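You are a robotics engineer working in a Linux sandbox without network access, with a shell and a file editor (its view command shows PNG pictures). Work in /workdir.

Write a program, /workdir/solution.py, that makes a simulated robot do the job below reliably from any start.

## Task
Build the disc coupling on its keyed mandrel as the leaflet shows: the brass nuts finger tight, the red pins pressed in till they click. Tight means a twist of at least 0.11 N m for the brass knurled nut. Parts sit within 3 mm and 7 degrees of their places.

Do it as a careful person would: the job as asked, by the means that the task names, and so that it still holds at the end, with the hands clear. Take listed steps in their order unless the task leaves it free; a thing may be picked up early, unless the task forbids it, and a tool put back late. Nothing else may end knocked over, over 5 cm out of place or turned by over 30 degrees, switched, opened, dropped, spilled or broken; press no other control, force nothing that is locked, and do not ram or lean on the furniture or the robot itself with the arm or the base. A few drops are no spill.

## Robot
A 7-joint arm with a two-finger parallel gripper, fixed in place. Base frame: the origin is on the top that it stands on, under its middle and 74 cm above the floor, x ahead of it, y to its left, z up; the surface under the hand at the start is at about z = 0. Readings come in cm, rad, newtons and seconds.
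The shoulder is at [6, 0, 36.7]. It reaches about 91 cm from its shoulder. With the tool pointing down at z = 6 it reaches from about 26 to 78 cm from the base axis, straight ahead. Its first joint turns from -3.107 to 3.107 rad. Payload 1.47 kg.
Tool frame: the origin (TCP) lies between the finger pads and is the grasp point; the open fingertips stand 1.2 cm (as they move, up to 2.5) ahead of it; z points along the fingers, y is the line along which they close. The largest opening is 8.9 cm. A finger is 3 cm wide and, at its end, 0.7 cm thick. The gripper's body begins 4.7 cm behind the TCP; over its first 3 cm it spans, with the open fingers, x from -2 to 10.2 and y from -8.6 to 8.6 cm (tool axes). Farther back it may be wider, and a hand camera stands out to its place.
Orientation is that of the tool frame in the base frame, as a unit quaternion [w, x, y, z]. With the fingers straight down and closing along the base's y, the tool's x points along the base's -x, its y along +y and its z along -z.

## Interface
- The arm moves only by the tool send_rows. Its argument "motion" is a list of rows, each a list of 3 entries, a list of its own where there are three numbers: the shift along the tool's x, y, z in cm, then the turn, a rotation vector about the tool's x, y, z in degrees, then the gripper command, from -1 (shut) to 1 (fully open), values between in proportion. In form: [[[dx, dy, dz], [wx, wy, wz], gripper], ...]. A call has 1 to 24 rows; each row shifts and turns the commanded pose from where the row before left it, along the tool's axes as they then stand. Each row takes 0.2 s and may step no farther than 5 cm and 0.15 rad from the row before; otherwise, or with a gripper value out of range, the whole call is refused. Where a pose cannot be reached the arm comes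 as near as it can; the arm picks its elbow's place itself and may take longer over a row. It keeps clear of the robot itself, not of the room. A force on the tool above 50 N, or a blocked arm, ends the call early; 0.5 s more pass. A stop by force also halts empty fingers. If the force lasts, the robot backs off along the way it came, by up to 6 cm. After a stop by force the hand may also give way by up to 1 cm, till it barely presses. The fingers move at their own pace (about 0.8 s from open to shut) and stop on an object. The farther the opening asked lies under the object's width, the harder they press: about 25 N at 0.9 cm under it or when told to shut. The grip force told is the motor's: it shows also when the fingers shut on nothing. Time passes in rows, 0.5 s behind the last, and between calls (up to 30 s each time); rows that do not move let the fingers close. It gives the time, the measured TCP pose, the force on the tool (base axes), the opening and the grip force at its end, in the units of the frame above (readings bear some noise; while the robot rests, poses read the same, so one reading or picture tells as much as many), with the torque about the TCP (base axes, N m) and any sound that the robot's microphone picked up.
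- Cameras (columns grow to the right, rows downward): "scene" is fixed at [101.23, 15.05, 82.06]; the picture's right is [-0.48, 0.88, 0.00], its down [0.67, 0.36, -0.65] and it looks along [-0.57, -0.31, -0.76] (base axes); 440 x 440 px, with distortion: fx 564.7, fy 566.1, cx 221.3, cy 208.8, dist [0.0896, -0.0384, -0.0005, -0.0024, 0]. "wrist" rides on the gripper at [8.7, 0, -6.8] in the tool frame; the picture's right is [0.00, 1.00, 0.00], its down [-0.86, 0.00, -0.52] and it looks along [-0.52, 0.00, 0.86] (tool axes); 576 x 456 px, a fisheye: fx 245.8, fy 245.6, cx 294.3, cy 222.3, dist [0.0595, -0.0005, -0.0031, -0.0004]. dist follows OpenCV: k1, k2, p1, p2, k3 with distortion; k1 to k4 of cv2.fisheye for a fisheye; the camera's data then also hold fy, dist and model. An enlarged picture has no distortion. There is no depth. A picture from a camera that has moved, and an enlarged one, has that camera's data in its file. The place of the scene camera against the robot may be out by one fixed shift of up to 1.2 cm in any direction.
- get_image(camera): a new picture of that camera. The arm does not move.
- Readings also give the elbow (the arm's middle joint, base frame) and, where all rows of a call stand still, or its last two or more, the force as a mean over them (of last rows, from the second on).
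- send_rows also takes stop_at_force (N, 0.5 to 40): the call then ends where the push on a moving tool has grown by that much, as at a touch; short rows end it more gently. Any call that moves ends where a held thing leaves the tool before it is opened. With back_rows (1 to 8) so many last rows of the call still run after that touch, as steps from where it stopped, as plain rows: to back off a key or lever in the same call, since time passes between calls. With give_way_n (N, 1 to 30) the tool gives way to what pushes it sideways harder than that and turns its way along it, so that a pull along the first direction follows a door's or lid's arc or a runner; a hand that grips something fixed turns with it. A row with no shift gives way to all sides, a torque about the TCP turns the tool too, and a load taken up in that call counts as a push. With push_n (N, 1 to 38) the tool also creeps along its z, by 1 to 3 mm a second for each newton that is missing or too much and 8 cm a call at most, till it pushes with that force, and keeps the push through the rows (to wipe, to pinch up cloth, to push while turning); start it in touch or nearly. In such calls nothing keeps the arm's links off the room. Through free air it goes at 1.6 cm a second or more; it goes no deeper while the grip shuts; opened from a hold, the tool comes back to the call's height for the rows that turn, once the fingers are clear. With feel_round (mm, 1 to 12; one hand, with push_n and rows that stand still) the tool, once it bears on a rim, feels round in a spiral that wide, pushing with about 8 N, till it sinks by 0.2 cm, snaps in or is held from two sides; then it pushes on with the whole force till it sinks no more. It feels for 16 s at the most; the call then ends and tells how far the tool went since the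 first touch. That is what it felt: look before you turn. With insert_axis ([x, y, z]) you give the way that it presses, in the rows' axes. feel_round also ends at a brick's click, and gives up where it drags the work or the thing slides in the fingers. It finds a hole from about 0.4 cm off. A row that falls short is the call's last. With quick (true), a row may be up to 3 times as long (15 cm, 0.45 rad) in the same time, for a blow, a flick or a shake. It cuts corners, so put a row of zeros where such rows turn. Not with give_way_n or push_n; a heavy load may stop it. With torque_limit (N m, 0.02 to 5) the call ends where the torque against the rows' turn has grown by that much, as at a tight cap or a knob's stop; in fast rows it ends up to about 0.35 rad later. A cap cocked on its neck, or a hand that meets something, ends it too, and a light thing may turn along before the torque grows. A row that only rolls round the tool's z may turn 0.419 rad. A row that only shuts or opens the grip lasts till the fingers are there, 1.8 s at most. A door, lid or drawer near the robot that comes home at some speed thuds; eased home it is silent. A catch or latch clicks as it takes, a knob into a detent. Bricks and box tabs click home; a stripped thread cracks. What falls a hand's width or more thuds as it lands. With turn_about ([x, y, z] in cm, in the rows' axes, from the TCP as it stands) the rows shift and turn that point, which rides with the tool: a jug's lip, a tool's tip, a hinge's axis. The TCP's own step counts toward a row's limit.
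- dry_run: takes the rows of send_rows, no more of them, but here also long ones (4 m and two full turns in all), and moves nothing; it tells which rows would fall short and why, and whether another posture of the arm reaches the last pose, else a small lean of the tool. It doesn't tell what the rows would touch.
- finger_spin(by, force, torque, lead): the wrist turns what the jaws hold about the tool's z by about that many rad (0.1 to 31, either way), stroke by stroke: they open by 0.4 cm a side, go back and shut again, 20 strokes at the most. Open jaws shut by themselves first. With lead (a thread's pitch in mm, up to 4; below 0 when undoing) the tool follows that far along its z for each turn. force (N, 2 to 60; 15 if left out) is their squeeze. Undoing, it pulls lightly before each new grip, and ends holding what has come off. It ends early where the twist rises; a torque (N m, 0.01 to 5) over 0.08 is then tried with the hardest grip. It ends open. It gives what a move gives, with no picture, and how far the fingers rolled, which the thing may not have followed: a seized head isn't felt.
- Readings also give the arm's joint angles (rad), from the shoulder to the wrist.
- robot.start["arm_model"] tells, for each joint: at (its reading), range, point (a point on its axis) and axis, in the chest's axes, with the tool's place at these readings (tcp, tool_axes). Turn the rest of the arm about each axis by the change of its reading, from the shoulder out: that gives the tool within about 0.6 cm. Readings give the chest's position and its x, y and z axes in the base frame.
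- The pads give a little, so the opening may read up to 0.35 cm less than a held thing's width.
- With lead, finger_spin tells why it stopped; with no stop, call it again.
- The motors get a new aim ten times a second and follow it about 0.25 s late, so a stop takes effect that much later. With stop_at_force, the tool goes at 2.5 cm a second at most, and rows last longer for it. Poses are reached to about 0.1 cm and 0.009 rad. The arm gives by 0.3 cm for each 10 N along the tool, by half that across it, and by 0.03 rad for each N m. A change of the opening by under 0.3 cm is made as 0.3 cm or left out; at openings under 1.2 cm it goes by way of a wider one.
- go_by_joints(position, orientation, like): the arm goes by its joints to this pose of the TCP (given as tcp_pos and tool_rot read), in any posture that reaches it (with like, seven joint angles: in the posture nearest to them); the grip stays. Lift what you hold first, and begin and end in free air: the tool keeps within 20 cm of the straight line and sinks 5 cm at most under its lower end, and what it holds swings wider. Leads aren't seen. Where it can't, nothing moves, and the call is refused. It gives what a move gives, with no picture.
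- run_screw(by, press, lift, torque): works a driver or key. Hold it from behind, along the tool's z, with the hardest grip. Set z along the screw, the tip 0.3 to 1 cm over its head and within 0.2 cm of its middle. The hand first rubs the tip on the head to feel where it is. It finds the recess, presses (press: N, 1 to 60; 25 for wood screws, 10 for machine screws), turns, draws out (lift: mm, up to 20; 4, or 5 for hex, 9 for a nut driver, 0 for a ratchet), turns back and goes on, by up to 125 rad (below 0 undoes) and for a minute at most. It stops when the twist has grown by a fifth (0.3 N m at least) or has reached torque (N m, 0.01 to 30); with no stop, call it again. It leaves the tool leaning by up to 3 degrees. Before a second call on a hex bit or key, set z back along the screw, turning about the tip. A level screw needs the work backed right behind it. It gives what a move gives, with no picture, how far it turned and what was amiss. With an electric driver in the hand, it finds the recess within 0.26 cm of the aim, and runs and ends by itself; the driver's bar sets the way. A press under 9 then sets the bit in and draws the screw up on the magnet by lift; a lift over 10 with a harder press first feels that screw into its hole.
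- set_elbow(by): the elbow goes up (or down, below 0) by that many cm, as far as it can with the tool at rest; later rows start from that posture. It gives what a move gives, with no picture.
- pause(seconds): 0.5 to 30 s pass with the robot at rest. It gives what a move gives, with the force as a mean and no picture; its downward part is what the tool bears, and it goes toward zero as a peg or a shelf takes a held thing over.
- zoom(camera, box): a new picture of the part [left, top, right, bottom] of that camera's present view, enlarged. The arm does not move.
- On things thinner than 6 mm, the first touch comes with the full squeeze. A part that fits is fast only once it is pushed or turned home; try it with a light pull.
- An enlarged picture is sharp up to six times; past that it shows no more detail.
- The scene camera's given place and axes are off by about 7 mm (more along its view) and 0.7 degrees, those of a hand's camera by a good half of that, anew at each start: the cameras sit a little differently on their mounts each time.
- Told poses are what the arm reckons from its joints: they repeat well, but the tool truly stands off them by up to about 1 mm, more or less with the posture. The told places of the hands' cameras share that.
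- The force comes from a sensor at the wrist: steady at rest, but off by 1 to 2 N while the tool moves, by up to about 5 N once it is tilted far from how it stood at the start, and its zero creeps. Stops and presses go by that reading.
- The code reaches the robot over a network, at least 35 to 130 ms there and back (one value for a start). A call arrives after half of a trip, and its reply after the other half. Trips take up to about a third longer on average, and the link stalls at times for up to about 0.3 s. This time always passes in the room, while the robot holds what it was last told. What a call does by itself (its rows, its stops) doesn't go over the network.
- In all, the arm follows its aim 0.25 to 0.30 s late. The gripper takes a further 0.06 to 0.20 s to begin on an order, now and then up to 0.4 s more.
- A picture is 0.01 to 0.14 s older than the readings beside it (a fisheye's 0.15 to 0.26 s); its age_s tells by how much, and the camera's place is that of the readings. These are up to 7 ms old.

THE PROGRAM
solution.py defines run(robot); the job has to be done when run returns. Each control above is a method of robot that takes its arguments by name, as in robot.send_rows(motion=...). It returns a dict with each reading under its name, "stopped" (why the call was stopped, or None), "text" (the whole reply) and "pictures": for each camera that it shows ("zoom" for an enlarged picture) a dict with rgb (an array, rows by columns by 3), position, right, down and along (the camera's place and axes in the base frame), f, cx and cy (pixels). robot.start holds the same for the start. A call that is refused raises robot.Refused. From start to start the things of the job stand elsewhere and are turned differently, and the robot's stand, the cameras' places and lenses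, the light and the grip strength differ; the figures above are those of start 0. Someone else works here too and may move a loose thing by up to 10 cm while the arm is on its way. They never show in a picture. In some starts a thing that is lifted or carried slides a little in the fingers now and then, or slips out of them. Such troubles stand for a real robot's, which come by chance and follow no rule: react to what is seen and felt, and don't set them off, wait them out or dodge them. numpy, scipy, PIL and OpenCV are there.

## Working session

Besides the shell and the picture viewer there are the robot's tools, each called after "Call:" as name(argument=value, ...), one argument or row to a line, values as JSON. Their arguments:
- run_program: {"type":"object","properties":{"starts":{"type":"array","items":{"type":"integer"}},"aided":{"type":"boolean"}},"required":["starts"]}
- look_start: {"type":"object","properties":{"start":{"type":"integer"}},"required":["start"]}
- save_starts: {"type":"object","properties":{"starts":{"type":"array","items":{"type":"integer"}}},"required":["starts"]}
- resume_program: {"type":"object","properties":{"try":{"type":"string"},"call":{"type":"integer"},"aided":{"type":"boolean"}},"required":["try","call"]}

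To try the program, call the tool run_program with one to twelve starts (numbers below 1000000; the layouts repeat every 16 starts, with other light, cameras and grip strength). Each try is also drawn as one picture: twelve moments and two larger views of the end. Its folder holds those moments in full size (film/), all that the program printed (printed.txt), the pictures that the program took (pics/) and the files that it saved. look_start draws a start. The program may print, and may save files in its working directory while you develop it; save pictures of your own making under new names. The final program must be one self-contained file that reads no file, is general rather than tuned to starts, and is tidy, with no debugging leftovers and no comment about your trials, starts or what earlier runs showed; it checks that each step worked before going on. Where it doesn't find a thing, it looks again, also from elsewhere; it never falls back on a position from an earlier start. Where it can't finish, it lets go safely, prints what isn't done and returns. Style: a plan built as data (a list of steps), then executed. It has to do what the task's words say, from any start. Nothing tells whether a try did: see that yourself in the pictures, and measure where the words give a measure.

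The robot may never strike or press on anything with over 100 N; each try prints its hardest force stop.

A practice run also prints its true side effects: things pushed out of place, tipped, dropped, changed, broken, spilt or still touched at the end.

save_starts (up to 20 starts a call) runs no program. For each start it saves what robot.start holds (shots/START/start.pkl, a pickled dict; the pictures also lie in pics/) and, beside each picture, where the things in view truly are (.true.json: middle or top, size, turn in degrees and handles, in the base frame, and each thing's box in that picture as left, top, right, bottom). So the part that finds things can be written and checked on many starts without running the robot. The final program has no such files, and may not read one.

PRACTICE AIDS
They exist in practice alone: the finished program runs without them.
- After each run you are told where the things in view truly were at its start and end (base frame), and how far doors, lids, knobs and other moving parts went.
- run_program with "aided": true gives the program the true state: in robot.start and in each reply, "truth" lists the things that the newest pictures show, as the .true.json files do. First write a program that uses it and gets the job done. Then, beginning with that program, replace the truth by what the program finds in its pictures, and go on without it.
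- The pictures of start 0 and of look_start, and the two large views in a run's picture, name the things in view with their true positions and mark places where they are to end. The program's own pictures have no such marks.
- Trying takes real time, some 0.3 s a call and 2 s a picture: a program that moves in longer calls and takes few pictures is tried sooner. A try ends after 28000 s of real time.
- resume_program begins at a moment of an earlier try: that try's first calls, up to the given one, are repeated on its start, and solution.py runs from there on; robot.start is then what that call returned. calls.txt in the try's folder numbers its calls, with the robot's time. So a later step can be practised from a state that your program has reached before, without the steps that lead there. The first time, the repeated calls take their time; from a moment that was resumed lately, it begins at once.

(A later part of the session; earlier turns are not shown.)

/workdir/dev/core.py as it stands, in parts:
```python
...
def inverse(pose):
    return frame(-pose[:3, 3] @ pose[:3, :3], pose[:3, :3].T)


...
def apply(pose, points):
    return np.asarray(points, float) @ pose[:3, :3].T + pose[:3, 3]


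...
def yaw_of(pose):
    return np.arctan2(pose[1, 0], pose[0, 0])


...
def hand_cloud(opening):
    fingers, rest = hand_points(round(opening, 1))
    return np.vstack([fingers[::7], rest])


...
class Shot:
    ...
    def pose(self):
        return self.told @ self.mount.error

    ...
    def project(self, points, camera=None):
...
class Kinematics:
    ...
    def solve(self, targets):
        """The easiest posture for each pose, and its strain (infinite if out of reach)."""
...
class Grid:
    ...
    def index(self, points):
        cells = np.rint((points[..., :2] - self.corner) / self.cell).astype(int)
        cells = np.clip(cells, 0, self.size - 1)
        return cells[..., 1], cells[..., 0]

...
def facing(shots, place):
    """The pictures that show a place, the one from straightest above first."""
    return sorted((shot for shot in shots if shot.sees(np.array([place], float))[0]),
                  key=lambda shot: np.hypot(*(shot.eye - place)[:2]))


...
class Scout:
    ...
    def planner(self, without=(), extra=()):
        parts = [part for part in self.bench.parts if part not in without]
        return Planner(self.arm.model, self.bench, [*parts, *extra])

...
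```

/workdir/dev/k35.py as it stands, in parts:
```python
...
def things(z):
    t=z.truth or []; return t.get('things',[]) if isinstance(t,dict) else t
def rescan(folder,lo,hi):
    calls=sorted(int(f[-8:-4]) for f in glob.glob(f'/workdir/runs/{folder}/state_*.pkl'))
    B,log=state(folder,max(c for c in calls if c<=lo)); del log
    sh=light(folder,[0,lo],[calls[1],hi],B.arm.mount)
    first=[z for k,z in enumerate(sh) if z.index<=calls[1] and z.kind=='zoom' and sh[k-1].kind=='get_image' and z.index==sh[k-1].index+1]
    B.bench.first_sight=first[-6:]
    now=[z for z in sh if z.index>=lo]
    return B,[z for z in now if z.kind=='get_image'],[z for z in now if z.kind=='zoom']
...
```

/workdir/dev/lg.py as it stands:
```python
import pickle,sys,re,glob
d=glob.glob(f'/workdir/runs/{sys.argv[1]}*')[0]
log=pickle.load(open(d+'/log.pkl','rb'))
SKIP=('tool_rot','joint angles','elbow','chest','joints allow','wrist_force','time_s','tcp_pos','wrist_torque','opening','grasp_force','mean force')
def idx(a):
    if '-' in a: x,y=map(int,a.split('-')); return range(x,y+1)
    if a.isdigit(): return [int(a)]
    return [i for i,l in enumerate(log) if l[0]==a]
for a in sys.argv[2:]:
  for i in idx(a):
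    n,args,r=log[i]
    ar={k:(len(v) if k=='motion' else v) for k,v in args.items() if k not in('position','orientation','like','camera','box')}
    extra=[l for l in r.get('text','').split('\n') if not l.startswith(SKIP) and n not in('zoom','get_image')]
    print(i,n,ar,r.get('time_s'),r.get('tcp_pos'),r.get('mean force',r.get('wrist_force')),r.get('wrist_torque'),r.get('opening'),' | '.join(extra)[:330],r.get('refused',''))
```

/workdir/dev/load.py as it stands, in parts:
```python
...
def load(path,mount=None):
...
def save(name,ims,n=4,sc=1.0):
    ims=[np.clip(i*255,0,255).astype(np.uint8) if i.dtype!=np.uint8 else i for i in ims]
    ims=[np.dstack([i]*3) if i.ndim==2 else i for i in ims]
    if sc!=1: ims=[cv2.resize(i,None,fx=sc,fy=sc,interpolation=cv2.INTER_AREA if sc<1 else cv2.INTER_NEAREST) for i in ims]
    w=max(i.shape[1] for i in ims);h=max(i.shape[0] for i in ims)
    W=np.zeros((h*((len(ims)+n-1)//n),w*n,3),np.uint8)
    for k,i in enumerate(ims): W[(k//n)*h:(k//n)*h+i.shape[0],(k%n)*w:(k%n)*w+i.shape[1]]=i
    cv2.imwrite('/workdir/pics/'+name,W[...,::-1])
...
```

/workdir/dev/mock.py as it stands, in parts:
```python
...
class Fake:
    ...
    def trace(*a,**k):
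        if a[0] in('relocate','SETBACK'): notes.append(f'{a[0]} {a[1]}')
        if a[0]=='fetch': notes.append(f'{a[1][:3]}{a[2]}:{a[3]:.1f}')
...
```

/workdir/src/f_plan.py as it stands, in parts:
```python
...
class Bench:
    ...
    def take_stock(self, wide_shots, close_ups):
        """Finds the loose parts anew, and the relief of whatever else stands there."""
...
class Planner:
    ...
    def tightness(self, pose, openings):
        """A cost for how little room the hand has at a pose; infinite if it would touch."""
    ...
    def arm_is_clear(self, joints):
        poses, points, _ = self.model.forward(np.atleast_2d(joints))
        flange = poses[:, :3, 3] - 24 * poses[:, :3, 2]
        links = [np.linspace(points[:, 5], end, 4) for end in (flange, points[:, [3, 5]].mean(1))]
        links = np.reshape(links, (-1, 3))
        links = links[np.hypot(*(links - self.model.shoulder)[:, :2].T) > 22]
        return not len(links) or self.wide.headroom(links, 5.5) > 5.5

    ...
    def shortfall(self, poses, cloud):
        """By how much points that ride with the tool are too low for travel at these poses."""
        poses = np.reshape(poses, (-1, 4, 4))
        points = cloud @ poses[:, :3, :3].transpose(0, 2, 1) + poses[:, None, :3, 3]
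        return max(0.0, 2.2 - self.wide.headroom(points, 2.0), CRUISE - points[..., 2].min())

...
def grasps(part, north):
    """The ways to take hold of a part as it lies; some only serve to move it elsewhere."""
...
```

```bash
cd /workdir/runs; f() { grep -v -E "REFUSED|poised|entered|lowered| stack |at grasp| lifted| held | spin |sighting" $1/trace.txt | sed -E 's/looked again (\{[^}]*\}).*/looked again \1/' | cut -c1-150; }; f 020_start3 | sed -n '12,200p'; grep "looked again" 020_start3/trace.txt | grep -o "('brass[^)]*)" | tail -10
```

```text
90 SETBACK the studded hub has slipped out of the fingers
127 fallen studded hub [0.8, 0.71]
127 looked again {}
127 relocate studded hub [65.81 -11.28 4.90]
132 pinpoint studded hub 0.87 [-0.15 0.02 -0.00] 180 180
136 shut 2.12 2.25 [0.23 -0.37 0.49]
145 dangling 0.26 [0.00 0.00 -3.30] 2.02
146 drawn 0.17 [-0.10 0.20 -3.10] 2.02
147 drawn 0.35 [-0.20 0.20 -1.80] 2.02
148 drawn 0.52 [-0.70 0.30 2.40] 2.02
149 drawn 0.70 [-0.10 0.30 2.10] 2.02
150 drawn 0.87 [-0.80 -0.10 -0.20] 2.02
151 drawn 1.05 [-0.60 0.80 -0.50] 2.02
152 drawn 1.22 [0.90 0.00 -0.10] 0.58
153 drawn 1.40 [-1.30 0.80 2.80] 0.58
154 drawn 1.57 [1.40 1.00 4.90] 0.58
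156 SETBACK the hub has been stood up and has to be found anew
193 looked again {}
193 fetch studded hub 0 0.99
197 pinpoint studded hub 0.84 [-0.02 0.02 0.00] 0 0
201 shut 6.98 7.04 [-0.15 -0.25 0.09]
204 SETBACK the studded hub has slipped out of the fingers
241 looked again {}
241 fetch studded hub 0 1.03
245 pinpoint studded hub 0.80 [-0.02 0.05 0.01] 0 0
249 shut 6.98 7.04 [-0.43 -0.32 0.11]
273 STEP fit spacer bush 1
273 fetch spacer bush 0 2.15
279 pinpoint spacer bush 0.87 [-0.03 0.05 -0.00] 0 0
283 shut 1.37 1.40 [-0.15 -0.07 0.09]
290 DROPPED spacer bush [48.32 -31.78 10.57]
291 SETBACK the spacer bush has slipped out of the fingers
328 looked again {}
328 fetch spacer bush 0 2.14
332 pinpoint spacer bush 0.88 [-0.04 0.01 0.00] 0 0
336 shut 1.37 1.40 [-0.11 -0.01 0.33]
356 STEP fit spacer bush 2
356 fetch spacer bush 1 2.21
361 pinpoint spacer bush 0.68 [-0.06 0.04 -0.00] 0 0
365 shut 1.40 1.40 [-0.19 0.12 0.18]
385 STEP fit spacer bush 3
385 fetch spacer bush 2 4.07
390 pinpoint spacer bush 0.89 [-0.04 0.06 0.00] 0 0
394 shut 0.00 1.40 [0.08 0.46 0.04]
395 SETBACK the fingers did not close on the spacer bush
432 looked again {}
432 fetch spacer bush 2 2.25
437 pinpoint spacer bush 0.82 [-0.09 0.05 0.00] 0 0
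441 shut 1.37 1.40 [0.30 0.21 0.48]
461 STEP fit the flex ring
461 fetch flex ring 0 0.32
465 pinpoint flex ring 0.87 [0.03 -0.01 0.02] 0 0
469 shut 1.40 1.40 [0.20 0.24 0.10]
476 DROPPED flex ring [40.24 -41.44 10.91]
477 SETBACK the flex ring has slipped out of the fingers
514 looked again {}
514 fetch flex ring 0 0.09
518 pinpoint flex ring 0.88 [-0.06 -0.01 0.01] 0 0
522 shut 1.40 1.40 [0.23 0.03 -0.04]
543 STEP start brass nut 1
543 fetch brass nut 0 0.19
547 pinpoint brass nut 1.00 [-0.04 0.05 0.00] 0 0
551 shut 1.58 1.60 [-0.13 0.22 -0.13]
558 DROPPED brass nut [30.68 -31.47 10.59]
559 SETBACK the brass nut has slipped out of the fingers
596 looked again {}
596 fetch brass nut 0 0.59
601 pinpoint brass nut 1.00 [-0.06 0.04 0.00] 0 0
605 shut 1.58 1.60 [-0.25 -0.13 -0.17]
625 STEP tighten brass nut 1
634 STOPPED finger_spin the twist at the wrist rose to the torque asked for [37.41, -22.02, 8.17] 2.48
638 STEP start brass nut 2
638 fetch brass nut 1 3.16
644 pinpoint brass nut 1.00 [0.00 -0.03 0.00] 0 0
648 shut 1.58 1.60 [-0.03 0.11 -0.48]
670 STEP tighten brass nut 2
681 STOPPED finger_spin the twist at the wrist rose to the torque asked for [44.09, -20.9, 8.07] 2.48
685 STEP start brass nut 3
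685 SETBACK no brass nut can be taken hold of
722 looked again {}
722 SETBACK no brass nut can be taken hold of
758 looked again {}
758 SETBACK no brass nut can be taken hold of
794 looked again {}
794 SETBACK no brass nut can be taken hold of
830 looked again {}
830 SETBACK no brass nut can be taken hold of
866 looked again {}
866 SETBACK no brass nut can be taken hold of
902 looked again {}
902 SETBACK no brass nut can be taken hold of
938 looked again {}
938 SETBACK no brass nut can be taken hold of
974 looked again {}
974 SETBACK no brass nut can be taken hold of
('brass', 0, [28.5, -12.0, 0.8])
('brass', 0, [28.8, -40.0, 0.8])
('brass', 0, [28.9, -40.0, 0.8])
('brass', 0, [28.8, -40.0, 0.8])
('brass', 0, [28.8, -40.0, 0.8])
('brass', 0, [28.9, -40.0, 0.8])
('brass', 0, [28.9, -40.0, 0.8])
('brass', 0, [28.9, -40.0, 0.8])
('brass', 0, [28.9, -40.0, 0.8])
('brass', 0, [28.8, -39.9, 0.8])
```

```bash
cd /workdir/dev; python lg.py 020_start1 556-561 | cut -c1-250; cat > k36.py <<'E'
import pickle,sys
def track(folder,name,lo=0,hi=9999):
    log=pickle.load(open(f'/workdir/runs/{folder}/log.pkl','rb')); seen=set()
    for i,(n,a,r) in enumerate(log):
        t=r.get('truth') or []
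        if isinstance(t,dict): t=t.get('things',[])
        for th in t:
            key=(tuple(th['centre']),th['tilt'])
            if name in th['name'] and key not in seen:
                seen.add(key)
                if lo<=i<=hi: print(i,key,th['yaw'])
if __name__=='__main__': track(sys.argv[1],sys.argv[2],*map(int,sys.argv[3:]))
E
python k36.py 020_start1 spacer 0 200; echo; python k36.py 020_start3 spacer 380 400; echo;  python k36.py 020_start3 knurled 550 600; python - <<'E'
import pickle,numpy as np
log=pickle.load(open('/workdir/runs/020_start1/log.pkl','rb'))
for i in range(552,561):
    n,a,r=log[i]
    if n=='go_by_joints': print(i,np.round(a['position'],1),np.round(a['like'],2),r.get('joint angles'),r.get('elbow'))
E
```

```text
556 dry_run {'motion': 3} None None None None None every row is in reach 
557 send_rows {'motion': 5} 934.8 [3.13, -25.74, 31.97] [-0.7, 0.4, -0.2] [-0.04, -0.08, 0.05] 8.9  
558 dry_run {'motion': 3} None None None None None every row is in reach 
559 send_rows {'motion': 5} 936.5 [11.76, -25.28, 32.01] [-1.3, 0.2, -0.2] [-0.01, -0.14, 0.06] 8.9  
560 go_by_joints {} 938.3 [4.44, -23.45, 33.53] [-0.6, 0.2, -0.5] [-0.01, 0.02, 0.05] 8.9 the forearm leant on something, up to 24 N | stops so far: 1 | stopped: the arm was blocked; the commanded pose is now the measured one 
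561 go_by_joints {} 940.5 [15.14, -33.33, 29.53] [-0.2, 0.8, -0.3] [-0.11, -0.02, 0.05] 8.9 the forearm leant on something, up to 24 N | stops so far: 1 
0 ((8.2, -32.5, 0.5), 0) 69.0
0 ((23.6, -36.6, 0.5), 0) -132.0
0 ((26.6, -56.8, 0.5), 0) 15.0
129 ((1.4, -39.3, 0.5), 0) 69.0
170 ((26.6, -56.9, 1.7), 0) 15.0
171 ((26.6, -56.8, 7.0), 0) 15.0
172 ((26.6, -56.9, 7.0), 0) 15.0
173 ((26.6, -56.8, 9.0), 0) 15.0
174 ((26.6, -57.1, 0.7), 90) 3.0

380 ((44.2, -20.6, 5.1), 0) 133.0
381 ((37.9, -22.3, 4.3), 179) -85.0
381 ((44.2, -20.6, 4.3), 0) 133.0
382 ((37.9, -22.3, 4.3), 180) -85.0
392 ((33.3, -5.1, 0.5), 0) 175.0

552 ((30.6, -31.4, 1.9), 0) 17.0
553 ((30.6, -31.3, 7.3), 0) 17.0
555 ((30.5, -31.3, 9.4), 0) 17.0
556 ((28.8, -40.1, 1.0), 158) -23.0
557 ((28.8, -40.1, 1.0), 159) -22.0
555 [ 11.7 -25.3  32. ] [-0.97 -0.82 -0.01  2.77 -0.47  1.24  1.76] None None
560 [ 26.1 -16.4  32. ] [-0.31 -0.82 -0.    2.77 -0.47  1.23  1.75] [-1.189, -0.778, 0.379, 2.843, -0.653, 1.431, 2.182] [1.41, 16.6, 61.01]
```

View /workdir/runs/020_start3/film.png

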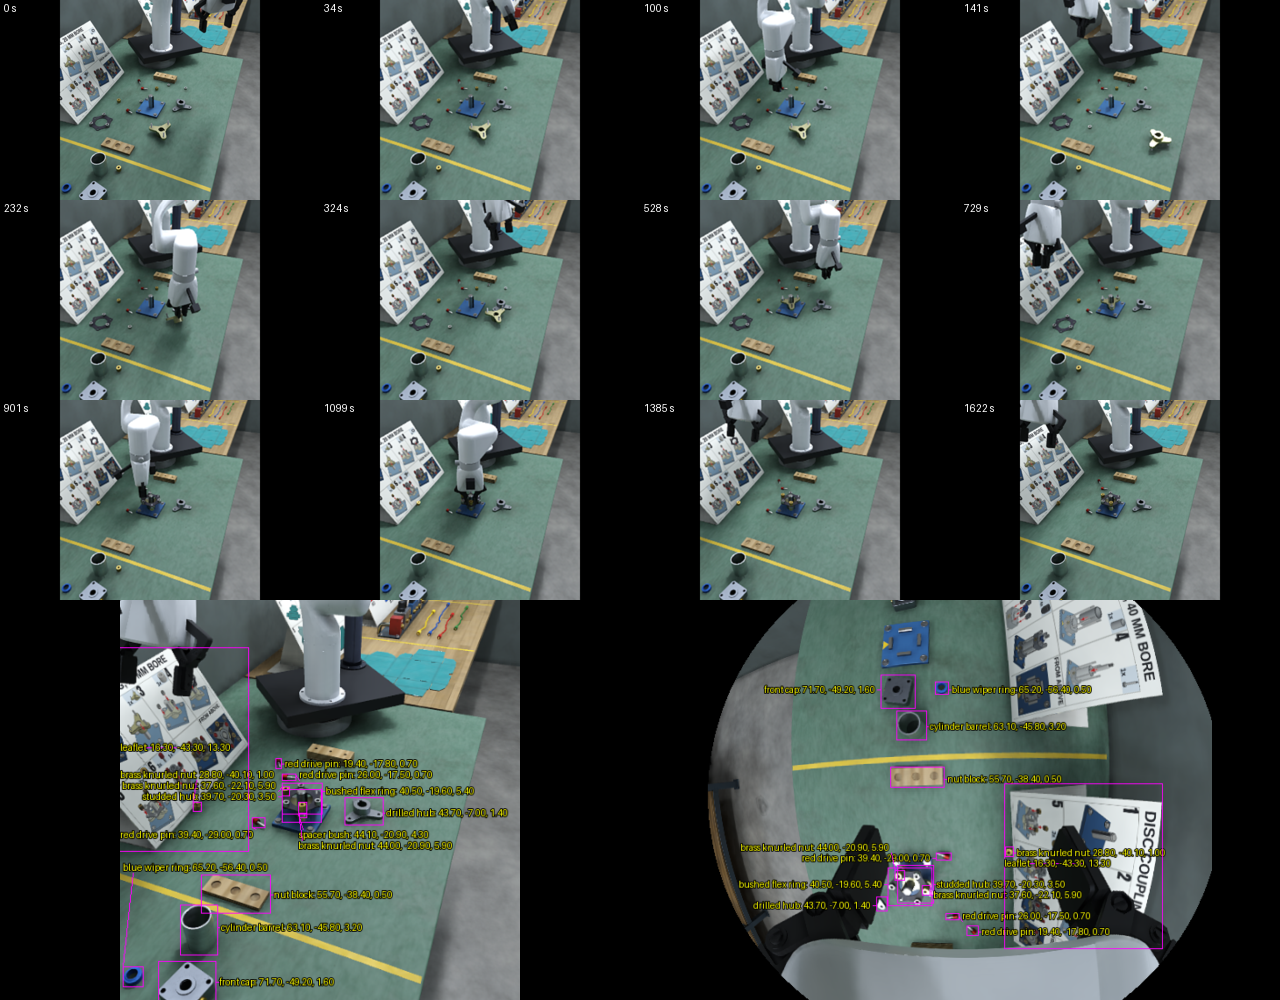

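```bash
cd /workdir/dev; cat > k37.py <<'E'
import pickle,glob,sys,numpy as np,collections
for d in sorted(sum((glob.glob(f'/workdir/runs/{p}*') for p in sys.argv[1:]),[])):
    log=pickle.load(open(d+'/log.pkl','rb'))
    J=np.array([[i,*r['joint angles'],r['tcp_pos'][2]] for i,(n,a,r) in enumerate(log) if 'joint angles' in r])
    lean=[i for i,(n,a,r) in enumerate(log) if 'leant' in r.get('text','')]
    hi=J[J[:,8]>25]; lo=J[J[:,8]<=25]
    print(d[14:],'views j4',np.sort(hi[:,4])[-1],(hi[:,4]>2.6).sum(),'work j4',lo[:,4].max() if len(lo) else 0,'j3',abs(J[:,3]).max(),'leant',lean[:3],'refused',sum('refused' in r for n,a,r in log))
    if d.endswith('020_start1'): print(log[0][2]['arm_model']['range'])
    del log
E
timeout 560 python k37.py 015 016 020
```

```text
015_start0 views j4 2.838 10 work j4 2.922 j3 1.18 leant [] refused 1
015_start11 views j4 2.843 75 work j4 3.065 j3 1.196 leant [] refused 12
015_start14 views j4 2.817 39 work j4 2.887 j3 0.972 leant [] refused 1
015_start6 views j4 2.697 9 work j4 2.625 j3 0.49 leant [] refused 0
016_start1 views j4 2.843 17 work j4 2.847 j3 0.384 leant [] refused 1
016_start2 views j4 2.841 28 work j4 2.967 j3 1.19 leant [] refused 4
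016_start3 views j4 2.843 25 work j4 3.009 j3 1.286 leant [] refused 4
016_start5 views j4 2.843 28 work j4 2.915 j3 0.356 leant [] refused 2
020_start1 views j4 2.843 127 work j4 2.765 j3 0.407 leant [560, 561] refused 6
[[-3.05433, 3.05433], [-2.02458, 2.05949], [-3.05433, 3.05433], [-0.05236, 3.15905], [-3.05433, 3.05433], [-1.65806, 3.10669], [-3.05433, 3.05433]]
020_start3 views j4 2.845 201 work j4 3.007 j3 1.286 leant [] refused 32
020_start5 views j4 2.845 121 work j4 2.937 j3 0.838 leant [] refused 9
020_start7 views j4 2.78 124 work j4 2.981 j3 0.866 leant [] refused 0
```

```bash
cd /workdir/runs; f() { grep -v -E "REFUSED|poised|entered|lowered| stack |at grasp| lifted| spin " $1/trace.txt | sed -E 's/looked again (\{[^}]*\}).*/looked again \1/' | cut -c1-150; }; f 020_start5 | awk '/start brass nut 3/{p=1} p' ; echo; f 020_start7 | awk '/start brass nut 3/{p=1} p' | head -32;  grep "looked again" 020_start7/trace.txt | grep -o "('brass[^)]*)" | tail -6; cd ../dev; python k36.py 020_start7 knurled 300 700 | awk -F'[(,)]' '$5<2'
```

```text
486 STEP start brass nut 3
486 relocate brass nut [52.61 -25.81 0.80]
492 pinpoint brass nut 1.03 [-0.02 -0.04 0.00] 180 180
496 shut 1.55 1.60 [1.19 -0.84 0.78]
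505 set down brass nut [-0.00 0.06 -0.03] [1.20 -0.60 0.80] stopped in row 2: the force on the tool changed by as much as was asked; the commanded pos
508 SETBACK the brass nut has been turned over and has to be found anew
542 fallen brass nut [0.82, 0.62, 0.47, 0.46, 0.34]
542 looked again {}
542 fetch brass nut 2 1.84
547 pinpoint brass nut 0.85 [0.01 0.08 0.00] 90 90
551 shut 1.55 1.60 [1.34 -0.73 0.53]
560 held brass nut 0.90 [0.10 0.01 0.01 -0.000 0.000 -0.002] 1.00 [0.11 0.01 -0.43 -0.000 -0.077 -0.015] 1.55
564 held brass nut 0.68 [0.01 0.01 0.01 0.000 0.001 -0.016] 1.00 [-0.26 -0.00 0.67 -0.001 0.079 0.016] 1.55
572 sighting brass nut 0.55 [-0.00 0.00 1.08 0.002 0.005 0.000] height 1.63
577 sighting brass nut 0.15 [-0.00 -0.00 -1.16 0.002 -0.000 0.000] height 0.48
581 sighting brass nut 0.12 [-0.00 -0.00 1.07 0.001 -0.002 0.000] height 2.71
586 sighting brass nut 0.10 [-0.00 -0.00 -1.07 0.000 0.000 0.000] height 0.57
586 SETBACK the brass nut has not gone all the way on
586 fetch brass nut 2 0.16
591 pinpoint brass nut 0.10 [0.54 -0.15 -0.00] 0 0
591 SETBACK the brass nut is not where it was
624 looked again {}
624 fetch brass nut 2 0.09
629 pinpoint brass nut 0.98 [-0.09 -0.01 0.00] 0 0
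633 shut 1.60 1.60 [1.44 -0.69 0.83]
640 held brass nut 0.98 [-0.03 0.01 -0.00 -0.001 -0.001 0.001] 0.98 [-0.03 0.01 -0.01 -0.001 -0.006 0.001] 1.60
644 held brass nut 0.98 [-0.03 -0.04 -0.01 -0.000 -0.001 -0.001] 0.98 [-0.02 -0.04 -0.02 -0.000 -0.003 -0.001] 1.60
653 sighting brass nut 0.96 [-0.02 -0.00 -0.02 0.006 -0.008 0.000] height 0.53
653 STEP tighten brass nut 3
663 STOPPED finger_spin the twist at the wrist rose to the torque asked for [43.28, -12.32, 8.1] 2.48
667 sighting brass nut 0.86 [-0.01 0.01 -0.55 -0.003 -0.009 0.000] height -0.02
667 STEP fit the drilled hub
667 fetch drilled hub 0 0.37
673 pinpoint drilled hub 0.74 [-0.05 -0.05 -0.00] 0 0
677 shut 3.79 3.80 [0.75 -0.76 1.50]
684 DROPPED drilled hub [31.50 -16.08 10.61]
685 SETBACK the drilled hub has slipped out of the fingers
717 looked again {}
717 fetch drilled hub 0 0.35
721 pinpoint drilled hub 0.73 [-0.06 -0.02 0.00] 0 0
725 shut 3.77 3.80 [0.56 -0.81 1.54]
734 held drilled hub 0.77 [0.05 0.02 -0.06 0.001 -0.003 0.000] 0.79 [0.06 0.02 -0.07 0.001 -0.002 0.000] 3.77
738 held drilled hub 0.79 [0.01 -0.00 0.02 0.001 0.002 0.000] 0.79 [0.01 -0.00 0.02 0.001 0.003 -0.000] 3.77
745 held drilled hub 0.78 [-0.04 0.01 -0.05 -0.000 -0.006 -0.001] 0.80 [-0.03 0.01 -0.06 0.000 -0.006 -0.001] 3.77
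749 sighting drilled hub 0.81 [-0.00 -0.00 -0.00 -0.001 0.001 0.000] height -0.00
749 STEP insert red pin 1
749 fetch red pin 0 2.23
756 pinpoint red pin 0.88 [0.04 -0.04 -0.00] 90 90
760 shut 1.40 1.40 [0.27 -0.93 0.80]
767 DROPPED red pin [33.43 8.17 11.62]
768 SETBACK the red pin has slipped out of the fingers
801 looked again {}
801 fetch red pin 0 2.18
806 pinpoint red pin 0.84 [0.13 -0.05 -0.00] 90 90
810 shut 1.40 1.40 [0.53 -1.09 0.91]
818 held red pin 0.89 [0.03 0.01 -0.01 -0.000 -0.002 0.001] 0.88 [0.03 0.01 -0.01 -0.001 -0.005 0.001] 1.40
822 held red pin 0.90 [-0.00 0.01 0.00 -0.000 0.000 -0.003] 0.90 [-0.01 0.01 0.01 -0.000 0.001 -0.004] 1.40
830 sighting red pin 0.93 [-0.00 0.01 -0.11 0.012 0.012 0.000] height 0.79
830 STEP press red pin 1
837 touch [0.03 -0.03 0.69] [0.50 -0.90 0.70] None True
838 HEARD snap
838 press 24 [-0.01 -0.01 -0.02] [-0.50 -0.50 2.70] snap True
842 sighting red pin 0.86 [0.01 -0.00 -0.78 0.002 0.009 0.000] height 0.01
842 STEP insert red pin 2
842 relocate red pin [54.53 -29.80 0.70]
846 pinpoint red pin 0.86 [-0.11 0.13 0.00] 90 90
850 shut 1.36 1.40 [0.45 -0.96 1.03]
857 set down red pin [0.03 -0.00 -0.07] [0.60 -1.10 0.80] None [48.08 -31.48 2.62]
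860 fetch red pin 2 2.62
867 pinpoint red pin 0.77 [0.00 0.04 0.00] 90 90
871 shut 1.36 1.40 [0.60 -1.34 1.10]
880 held red pin 0.89 [-0.01 0.03 -0.00 -0.002 0.002 0.001] 0.89 [-0.00 0.04 -0.01 -0.002 0.008 0.001] 1.36
884 held red pin 0.93 [0.03 -0.00 0.01 -0.000 0.002 0.002] 0.92 [0.02 -0.00 0.02 -0.000 0.007 0.002] 1.36
892 sighting red pin 0.98 [0.00 0.01 -0.03 0.035 -0.020 -0.000] height 0.87
892 STEP press red pin 2
900 touch [0.02 -0.00 0.62] [0.50 -1.50 1.60] None True
901 HEARD snap
901 press 24 [0.09 -0.03 -0.10] [0.50 -0.90 2.60] snap True
905 sighting red pin 0.94 [-0.01 0.00 -0.85 0.001 0.000 0.000] height 0.02
905 STEP insert red pin 3
905 relocate red pin [19.60 11.39 0.70]
911 pinpoint red pin 0.90 [-0.18 0.01 0.00] 90 90
915 shut 3.21 3.20 [0.84 -1.17 1.13]
923 set down red pin [0.02 -0.01 -0.10] [0.30 -1.70 1.90] None [49.90 -2.10 3.04]
926 fetch red pin 1 2.12
932 pinpoint red pin 0.78 [0.28 0.05 0.00] 90 90
936 shut 1.40 1.40 [0.60 -0.96 0.81]
945 held red pin 0.91 [0.02 0.03 -0.00 -0.003 -0.002 0.013] 0.91 [0.03 0.03 -0.00 -0.004 -0.008 0.014] 1.40
949 held red pin 0.91 [0.04 0.00 0.00 -0.001 -0.002 0.007] 0.92 [0.04 0.00 0.01 -0.001 -0.006 0.007] 1.40
957 sighting red pin 0.91 [0.00 -0.00 0.00 -0.002 -0.003 -0.000] height 0.90
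957 STEP press red pin 3
966 touch [0.04 -0.04 0.62] [0.50 -1.30 1.00] None True
967 HEARD snap
967 press 24 [0.06 -0.02 -0.06] [0.00 -1.00 2.10] snap True
971 sighting red pin 0.88 [-0.00 0.01 -0.91 -0.001 -0.003 0.000] height -0.01

469 STEP start brass nut 3
469 SETBACK no brass nut can be taken hold of
499 fallen brass nut [0.55, 0.6, 0.53, 0.39, 0.56]
499 looked again {}
499 relocate red pin [46.54 -19.10 0.70]
504 pinpoint red pin 0.86 [0.02 -0.09 -0.00] 90 90
508 shut 1.40 1.40 [-0.09 0.65 0.06]
515 set down red pin [0.02 0.03 -0.07] [0.20 0.20 1.00] stopped in row 1: the force on the tool changed by as much as was asked; the commanded pose no
518 SETBACK no brass nut can be taken hold of
549 fallen brass nut [0.6, 0.33, 0.5, 0.62, 0.55, 0.43]
549 looked again {}
549 SETBACK no brass nut can be taken hold of
578 fallen brass nut [0.55, 0.36, 0.42, 0.44, 0.55]
578 looked again {}
578 relocate brass nut [60.68 -29.35 0.80]
582 pinpoint brass nut 0.85 [-0.02 0.05 -0.00] 90 90
586 shut 1.55 1.60 [0.02 0.41 -0.01]
593 set down brass nut [0.01 0.01 -0.05] [0.40 0.50 0.20] stopped in row 2: the force on the tool changed by as much as was asked; the commanded pose 
596 fetch brass nut 2 1.83
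603 pinpoint brass nut 0.93 [0.03 0.07 0.00] 90 90
607 shut 1.55 1.60 [-0.14 0.44 0.03]
615 held brass nut 1.00 [-0.01 -0.00 0.00 0.000 0.003 -0.002] 0.97 [-0.30 0.00 0.32 -0.000 0.024 -0.003] 1.55
619 held brass nut 0.98 [0.01 0.01 -0.00 -0.000 0.003 -0.006] 0.94 [-0.24 0.00 0.28 0.000 0.021 -0.004] 1.55
627 sighting brass nut 0.86 [0.00 -0.01 0.06 0.003 0.002 -0.000] height 0.61
627 STEP tighten brass nut 3
640 STOPPED finger_spin the twist at the wrist rose to the torque asked for [39.83, -23.23, 8.31] 2.48
644 sighting brass nut 0.76 [0.00 -0.01 -0.60 0.005 -0.000 -0.000] height 0.01
644 STEP fit the drilled hub
644 fetch drilled hub 0 0.08
649 pinpoint drilled hub 0.82 [-0.02 0.03 0.00] 0 0
653 shut 3.79 3.80 [-0.38 0.33 2.13]
660 DROPPED drilled hub [36.81 -14.98 10.45]
('brass', 0, [56.8, -36.7, 0.8])
('brass', 0, [36.1, -34.9, 0.8])
('brass', 90, [2.6, -36.4, 0.8])
('brass', 90, [46.1, -26.8, 1.8])
('brass', 90, [2.5, -36.4, 0.8])
('brass', 90, [60.7, -29.4, 0.8])Traceback (most recent call last):
  File "/workdir/dev/k36.py", line 12, in <module>
    if __name__=='__main__': track(sys.argv[1],sys.argv[2],*map(int,sys.argv[3:]))
                             ~~~~~^^^^^^^^^^^^^^^^^^^^^^^^^^^^^^^^^^^^^^^^^^^^^^^^
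  File "/workdir/dev/k36.py", line 8, in track
    key=(tuple(th['centre']),th['tilt'])
                             ~~^^^^^^^^
KeyError: 'tilt'
```

```bash
cd /workdir/dev; sed -i "s/th\['tilt'\]/th.get('tilt')/" k36.py; cat > k38.py <<'E'
from k35 import *
B,wide,close=rescan('020_start3',686,722)
B.bench.take_stock(wide,close)
nut=[p for p in B.bench.loose if p.kind=='brass nut'][0]; print(nut.middle,nut.tilt)
pickle.dump((B.bench.relief,B.bench.open),open('/tmp/rel.pkl','wb'))
pl=B.bench.mandrel.pose
loc=apply(inverse(pl),nut.middle); print(loc)
xs=np.arange(-4,4.1,.4)
for dy in (-4,-2,0,2,4):
    P=apply(pl,[(loc[0]+x,loc[1]+dy,0) for x in xs]); print(dy,B.bench.relief[B.bench.grid.index(P)].round(1).tolist())
for z in close[:2]:
    for t in things(z):
        if t['name']=='leaflet': print(t)
ims=[]
for z in facing(close,nut.middle)[:4]:
    u,v=z.project(nut.middle).astype(int); r=70
    ims.append(cv2.resize(np.pad(z.rgb,((r,r),(r,r),(0,0)))[v:v+2*r,u:u+2*r],(400,400),interpolation=cv2.INTER_CUBIC))
save('a.png',ims,4)
E
python k38.py; python k36.py 020_start7 knurled 300 600 | head -12
```

```text
[ 28.86128226 -39.96098614   0.80022611] 0
[-22.53512416  -6.17419587   0.80022611]
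-4 [11.5, 10.0, 10.0, 7.0, 5.5, 4.0, 4.0, 2.5, 0.0, 0.0, 0.0, 0.0, 0.0, 0.0, 0.0, 0.0, 0.0, 0.0, 0.0, 0.0, 0.0]
-2 [10.0, 10.0, 7.0, 5.5, 5.5, 4.0, 2.5, 2.5, 0.0, 0.0, 0.0, 0.0, 0.0, 0.0, 0.0, 0.0, 0.0, 0.0, 0.0, 0.0, 0.0]
0 [10.0, 7.0, 7.0, 5.5, 4.0, 4.0, 2.5, 0.0, 0.0, 0.0, 0.0, 0.0, 0.0, 0.0, 0.0, 0.0, 0.0, 0.0, 0.0, 0.0, 0.0]
2 [10.0, 10.0, 7.0, 5.5, 5.5, 4.0, 2.5, 0.0, 0.0, 0.0, 0.0, 0.0, 0.0, 0.0, 0.0, 0.0, 0.0, 0.0, 0.0, 0.0, 0.0]
4 [10.0, 10.0, 7.0, 5.5, 4.0, 4.0, 2.5, 0.0, 0.0, 0.0, 0.0, 0.0, 0.0, 0.0, 0.0, 0.0, 0.0, 0.0, 0.0, 0.0, 0.0]
{'name': 'leaflet', 'centre': [16.3, -43.3, 13.3], 'size': [42.0, 19.3, 26.5], 'yaw': 138.0, 'tilt': 0, 'foot_top_z': [0.0, 26.5]}
{'name': 'leaflet', 'centre': [16.3, -43.3, 13.3], 'size': [42.0, 19.3, 26.5], 'yaw': 138.0, 'tilt': 0, 'foot_top_z': [0.0, 26.5]}
343 ((59.2, -29.7, 0.8), 0) 117.0
344 ((59.1, -29.7, 1.9), 0) 117.0
345 ((59.1, -29.7, 7.3), 0) 117.0
347 ((59.0, -29.7, 9.3), 0) 117.0
348 ((60.7, -29.4, 0.8), 90) 102.0
389 ((56.9, -36.7, 0.8), 0) -158.0
390 ((56.8, -36.7, 2.0), 0) -158.0
391 ((56.7, -36.7, 7.3), 0) -158.0
392 ((56.8, -36.7, 7.3), 0) -158.0
393 ((47.7, -34.2, 9.3), 0) -135.0
394 ((37.8, -29.3, 10.1), 0) -113.0
399 ((37.9, -29.4, 7.7), 0) -113.0
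```

```bash
cd /workdir/dev; cat > k39.py <<'E'
# held things' motion in the tool frame
import pickle,glob,sys,numpy as np
from scipy.spatial.transform import Rotation
for d in sorted(sum((glob.glob(f'/workdir/runs/{p}*') for p in sys.argv[1:]),[])):
    log=pickle.load(open(d+'/log.pkl','rb'))
    lines=open(d+'/trace.txt').read().split('\n'); out=[]
    lifts=[int(l.split()[0]) for l in lines if ' lifted ' in l]
    for c in lifts:
        rel=[];name=None
        for i in range(c,min(c+30,len(log))):
            n,a,r=log[i]
            if 'tcp_pos' not in r: continue
            if abs(r['opening']-log[c][2]['opening'])>.3 or n=='finger_spin': break
            t=r.get('truth') or []
            if isinstance(t,dict): t=t.get('things',[])
            w,x,y,z=r['tool_rot']; R=Rotation.from_quat([x,y,z,w]).as_matrix()
            t=[th for th in t if name in (None,th['name']) and np.linalg.norm(np.array(th['centre'])-r['tcp_pos'])<6.5 and 'block' not in th['name']]
            if not t or n not in('pause','send_rows'): continue
            th=min(t,key=lambda th:np.linalg.norm(np.array(th['centre'])-r['tcp_pos']-2*R[:,2])); name=th['name']
            rel.append((i,(np.array(th['centre'])-r['tcp_pos'])@R,-R[2]))
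        for (i,p,_),(j,q,dn) in zip(rel,rel[1:]):
            if np.linalg.norm(p-q)>.27: out.append(f'{name[:7]}@{j}(+{j-c}):{(q-p).round(1).tolist()} down{dn.round(1).tolist()}')
    print(d[14:],len(lifts),*out,sep='\n   ')
    del log
E
timeout 560 python k39.py 015 016 020 019_start2
```

```text
015_start0
   16
015_start11
   16
015_start14
   18
015_start6
   13
016_start1
   10
016_start2
   10
   studded@63(+1):[-0.0, -0.0, 0.3] down[-0.0, 0.0, 1.0]
016_start3
   11
016_start5
   9
019_start2
   3
020_start1
   5
020_start3
   14
   studded@138(+1):[-4.4, -0.0, -0.3] down[-0.8, 0.0, 0.6]
   studded@149(+12):[-0.3, 0.1, -0.2] down[-0.0, -0.0, 1.0]
   studded@150(+13):[-0.6, -0.0, -0.6] down[0.0, -0.0, 1.0]
   studded@151(+14):[-0.3, 0.0, -0.5] down[0.0, 0.0, 1.0]
020_start5
   22
020_start7
   23
```

View /workdir/pics/a.png

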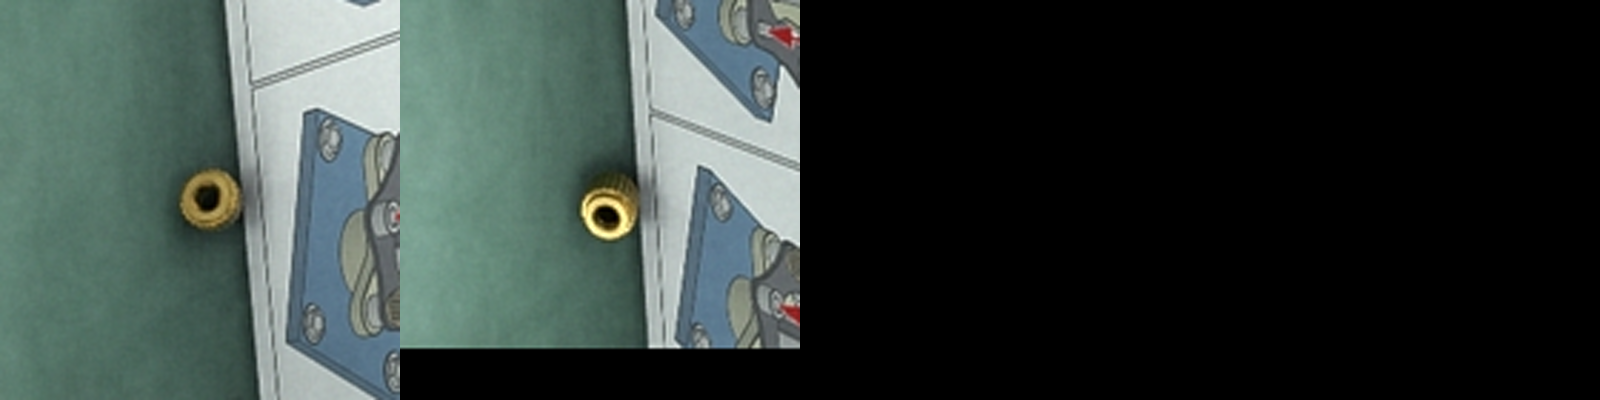

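```bash
cd /workdir/dev; python k36.py 020_start5 knurled 549 600; python lg.py 020_start5 560-569 | cut -c1-200; cat fm.py; grep -B3 -A8 -E "^(159|160|161) " ../runs/016_start2/trace.txt | cut -c1-160 | head -20
```

```text
552 ((58.6, -22.4, 2.0), 90) 163.0
553 ((58.6, -22.4, 7.3), 90) 164.0
555 ((58.6, -22.5, 12.3), 90) 164.0
556 ((50.7, -16.8, 11.1), 57) -116.0
557 ((43.2, -12.4, 10.0), 0) -26.0
562 ((43.1, -12.7, 7.3), 4) -27.0
563 ((43.1, -12.7, 7.4), 4) -27.0
566 ((43.3, -11.9, 7.3), 0) -27.0
567 ((43.4, -12.1, 7.0), 0) -27.0
568 ((43.4, -12.0, 6.7), 0) -27.0
568 ((47.6, -17.2, 5.9), 1) 49.0
568 ((41.1, -18.6, 6.0), 1) -78.0
569 ((50.8, 3.8, 1.2), 28) -42.0
570 ((50.6, 3.6, 0.8), 0) -40.0
560 zoom {} None None None None None  
561 zoom {} None None None None None  
562 send_rows {'motion': 6, 'stop_at_force': 4} 1113.9 [43.8, -10.69, 8.56] [1.3, -1.0, 0.6] [0.19, 0.11, -0.13] 1.55  
563 pause {'seconds': 0.5} 1114.9 [43.79, -10.68, 8.57] [1.27, -0.86, 0.44] [0.16, 0.09, -0.11] 1.55  
564 zoom {} None None None None None  
565 zoom {} None None None None None  
566 send_rows {'motion': 3} 1118.3 [43.98, -9.84, 8.35] [1.2, -0.7, 0.5] [0.16, 0.09, -0.13] 1.55  
567 send_rows {'motion': 2} 1119.4 [44.07, -9.96, 8.03] [1.1, -0.9, 0.3] [0.17, 0.09, -0.12] 1.55  
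568 send_rows {'motion': 6, 'stop_at_force': 9} 1121.2 [44.07, -9.86, 7.7] [0.9, -0.6, 8.1] [0.01, 0.23, -0.21] 1.55  
569 send_rows {'motion': 1} 1122.6 [44.07, -9.84, 7.7] [1.6, -1.05, 1.03] [0.16, 0.15, -0.18] 2.2  
import sys,glob,cv2,numpy as np
ims=[]
for a in sys.argv[2:]:
    if a[0]=='r': d=glob.glob(f'/workdir/runs/{a[1:]}')[0]; continue
    for f in sorted(glob.glob(f'{d}/fit_{int(a.split(":")[0]):04d}_{(a.split(":")+[""])[1]}*.jpg')):
        im=cv2.resize(cv2.imread(f),(400,400),interpolation=cv2.INTER_AREA); cv2.putText(im,f.split('/')[-1][4:-4],(4,16),0,.55,(0,255,255),1); ims.append(im)
n=4
while len(ims)%n: ims.append(np.zeros_like(ims[0]))
cv2.imwrite('/workdir/pics/'+sys.argv[1],np.vstack([np.hstack(ims[k:k+n]) for k in range(0,len(ims),n)]))
146 set down spacer bush [0.04 0.00 -0.03] [0.50 -0.10 0.10] stopped in row 1: the force on the tool changed by as much as was asked; the commanded pose now lie
155 pinpoint brass nut 0.78 [-0.04 -0.02 0.00]
158 at grasp [0.06 0.02 0.01 -0.002 0.002 0.001] [0.30 -0.10 -0.60]
159 shut 1.57 1.60 [0.28 -0.06 -0.58]
160 lifted [0.30 -0.30 -0.70] 1.57
161 STOPPED send_rows stopped in row 6: the held thing left the tool; the commanded pose is now the measured one [24.21, -39.47, 9.11] 0.00
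167 pinpoint spacer bush 0.84 [-0.06 -0.04 0.00]
176 pinpoint brass nut 1.00 [-0.05 0.03 0.00]
179 at grasp [-0.02 -0.04 0.00 -0.001 -0.002 0.001] [0.60 -0.40 -0.10]
180 shut 1.57 1.60 [0.66 -0.41 -0.13]
181 lifted [0.40 -0.20 -0.70] 1.57
194 pinpoint spacer bush 0.83 [-0.07 0.01 -0.00]
197 at grasp [0.01 0.03 -0.03 0.006 -0.002 0.004] [0.50 -0.10 -0.10]
198 shut 1.41 1.40 [0.55 -0.11 -0.06]
```

```bash
cd /workdir/dev; grep -E "^(55[0-9]|56[0-9]) " ../runs/020_start5/trace.txt | cut -c1-200; python fm.py b.png r020_start5 560 561 564 565; cat > k40.py <<'E'
from k35 import *
B,wide,close=rescan('020_start3',686,722)
B.bench.take_stock(wide,close)
nut=[p for p in B.bench.loose if p.kind=='brass nut'][0]
pickle.dump(dict(relief=B.bench.relief,open=B.bench.open,loose=[(p.kind,p.pose,p.slot) for p in B.bench.loose]),open('/tmp/rel.pkl','wb'))
P=B.planner([nut]); H=grasps(nut,yaw_of(B.bench.mandrel.pose))
T=np.array([P.tightness(h.pose,(h.width,h.opening)) for h in H]); ok=np.flatnonzero(np.isfinite(T)); print(len(H),len(ok))
j,s=B.arm.model.solve(np.array([H[k].pose for k in ok]))
for k,jj,ss in zip(ok,j,s):
    h=H[k]; print(k,T[k],round(h.cost,1),h.pose[:3,2].round(2),h.pose[:3,0].round(2),round(ss,1),jj.round(1),P.arm_is_clear(jj),round(P.shortfall(h.pose,hand_cloud(h.opening)),1))
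E
python k40.py | head -30
```

```text
550 at grasp [0.03 -0.05 -0.07 0.002 -0.001 -0.001] [1.50 -0.70 0.40]
551 shut 1.55 1.60 [1.34 -0.73 0.53]
552 lifted [1.10 -0.80 -0.20] 1.55
560 held brass nut 0.90 [0.10 0.01 0.01 -0.000 0.000 -0.002] 1.00 [0.11 0.01 -0.43 -0.000 -0.077 -0.015] 1.55
561 stack studded hub 0.81 [0.06 -0.00 0.04 0.001 -0.001 -0.004]
564 held brass nut 0.68 [0.01 0.01 0.01 0.000 0.001 -0.016] 1.00 [-0.26 -0.00 0.67 -0.001 0.079 0.016] 1.55
565 stack studded hub 0.77 [0.08 0.02 0.06 0.002 -0.003 0.000]
567 poised [0.05 -0.05 1.03] [1.10 -0.90 0.30]
568 entered [0.05 0.05 0.70] [0.90 -0.60 8.10] None
720 0Traceback (most recent call last):
  File "/workdir/dev/k40.py", line 8, in <module>
    j,s=B.arm.model.solve(np.array([H[k].pose for k in ok]))
        ~~~~~~~~~~~~~~~~~^^^^^^^^^^^^^^^^^^^^^^^^^^^^^^^^^^^
  File "/workdir/dev/core.py", line 706, in solve
    bearing = np.arctan2(*self.wrist(targets)[:, 1::-1].T)
                          ~~~~~~~~~~^^^^^^^^^
  File "/workdir/dev/core.py", line 701, in wrist
    return poses[:, :3, 3] - 22 * poses[:, :3, 2] - self.shoulder
           ~~~~~^^^^^^^^^^
IndexError: too many indices for array: array is 1-dimensional, but 3 were indexed
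```

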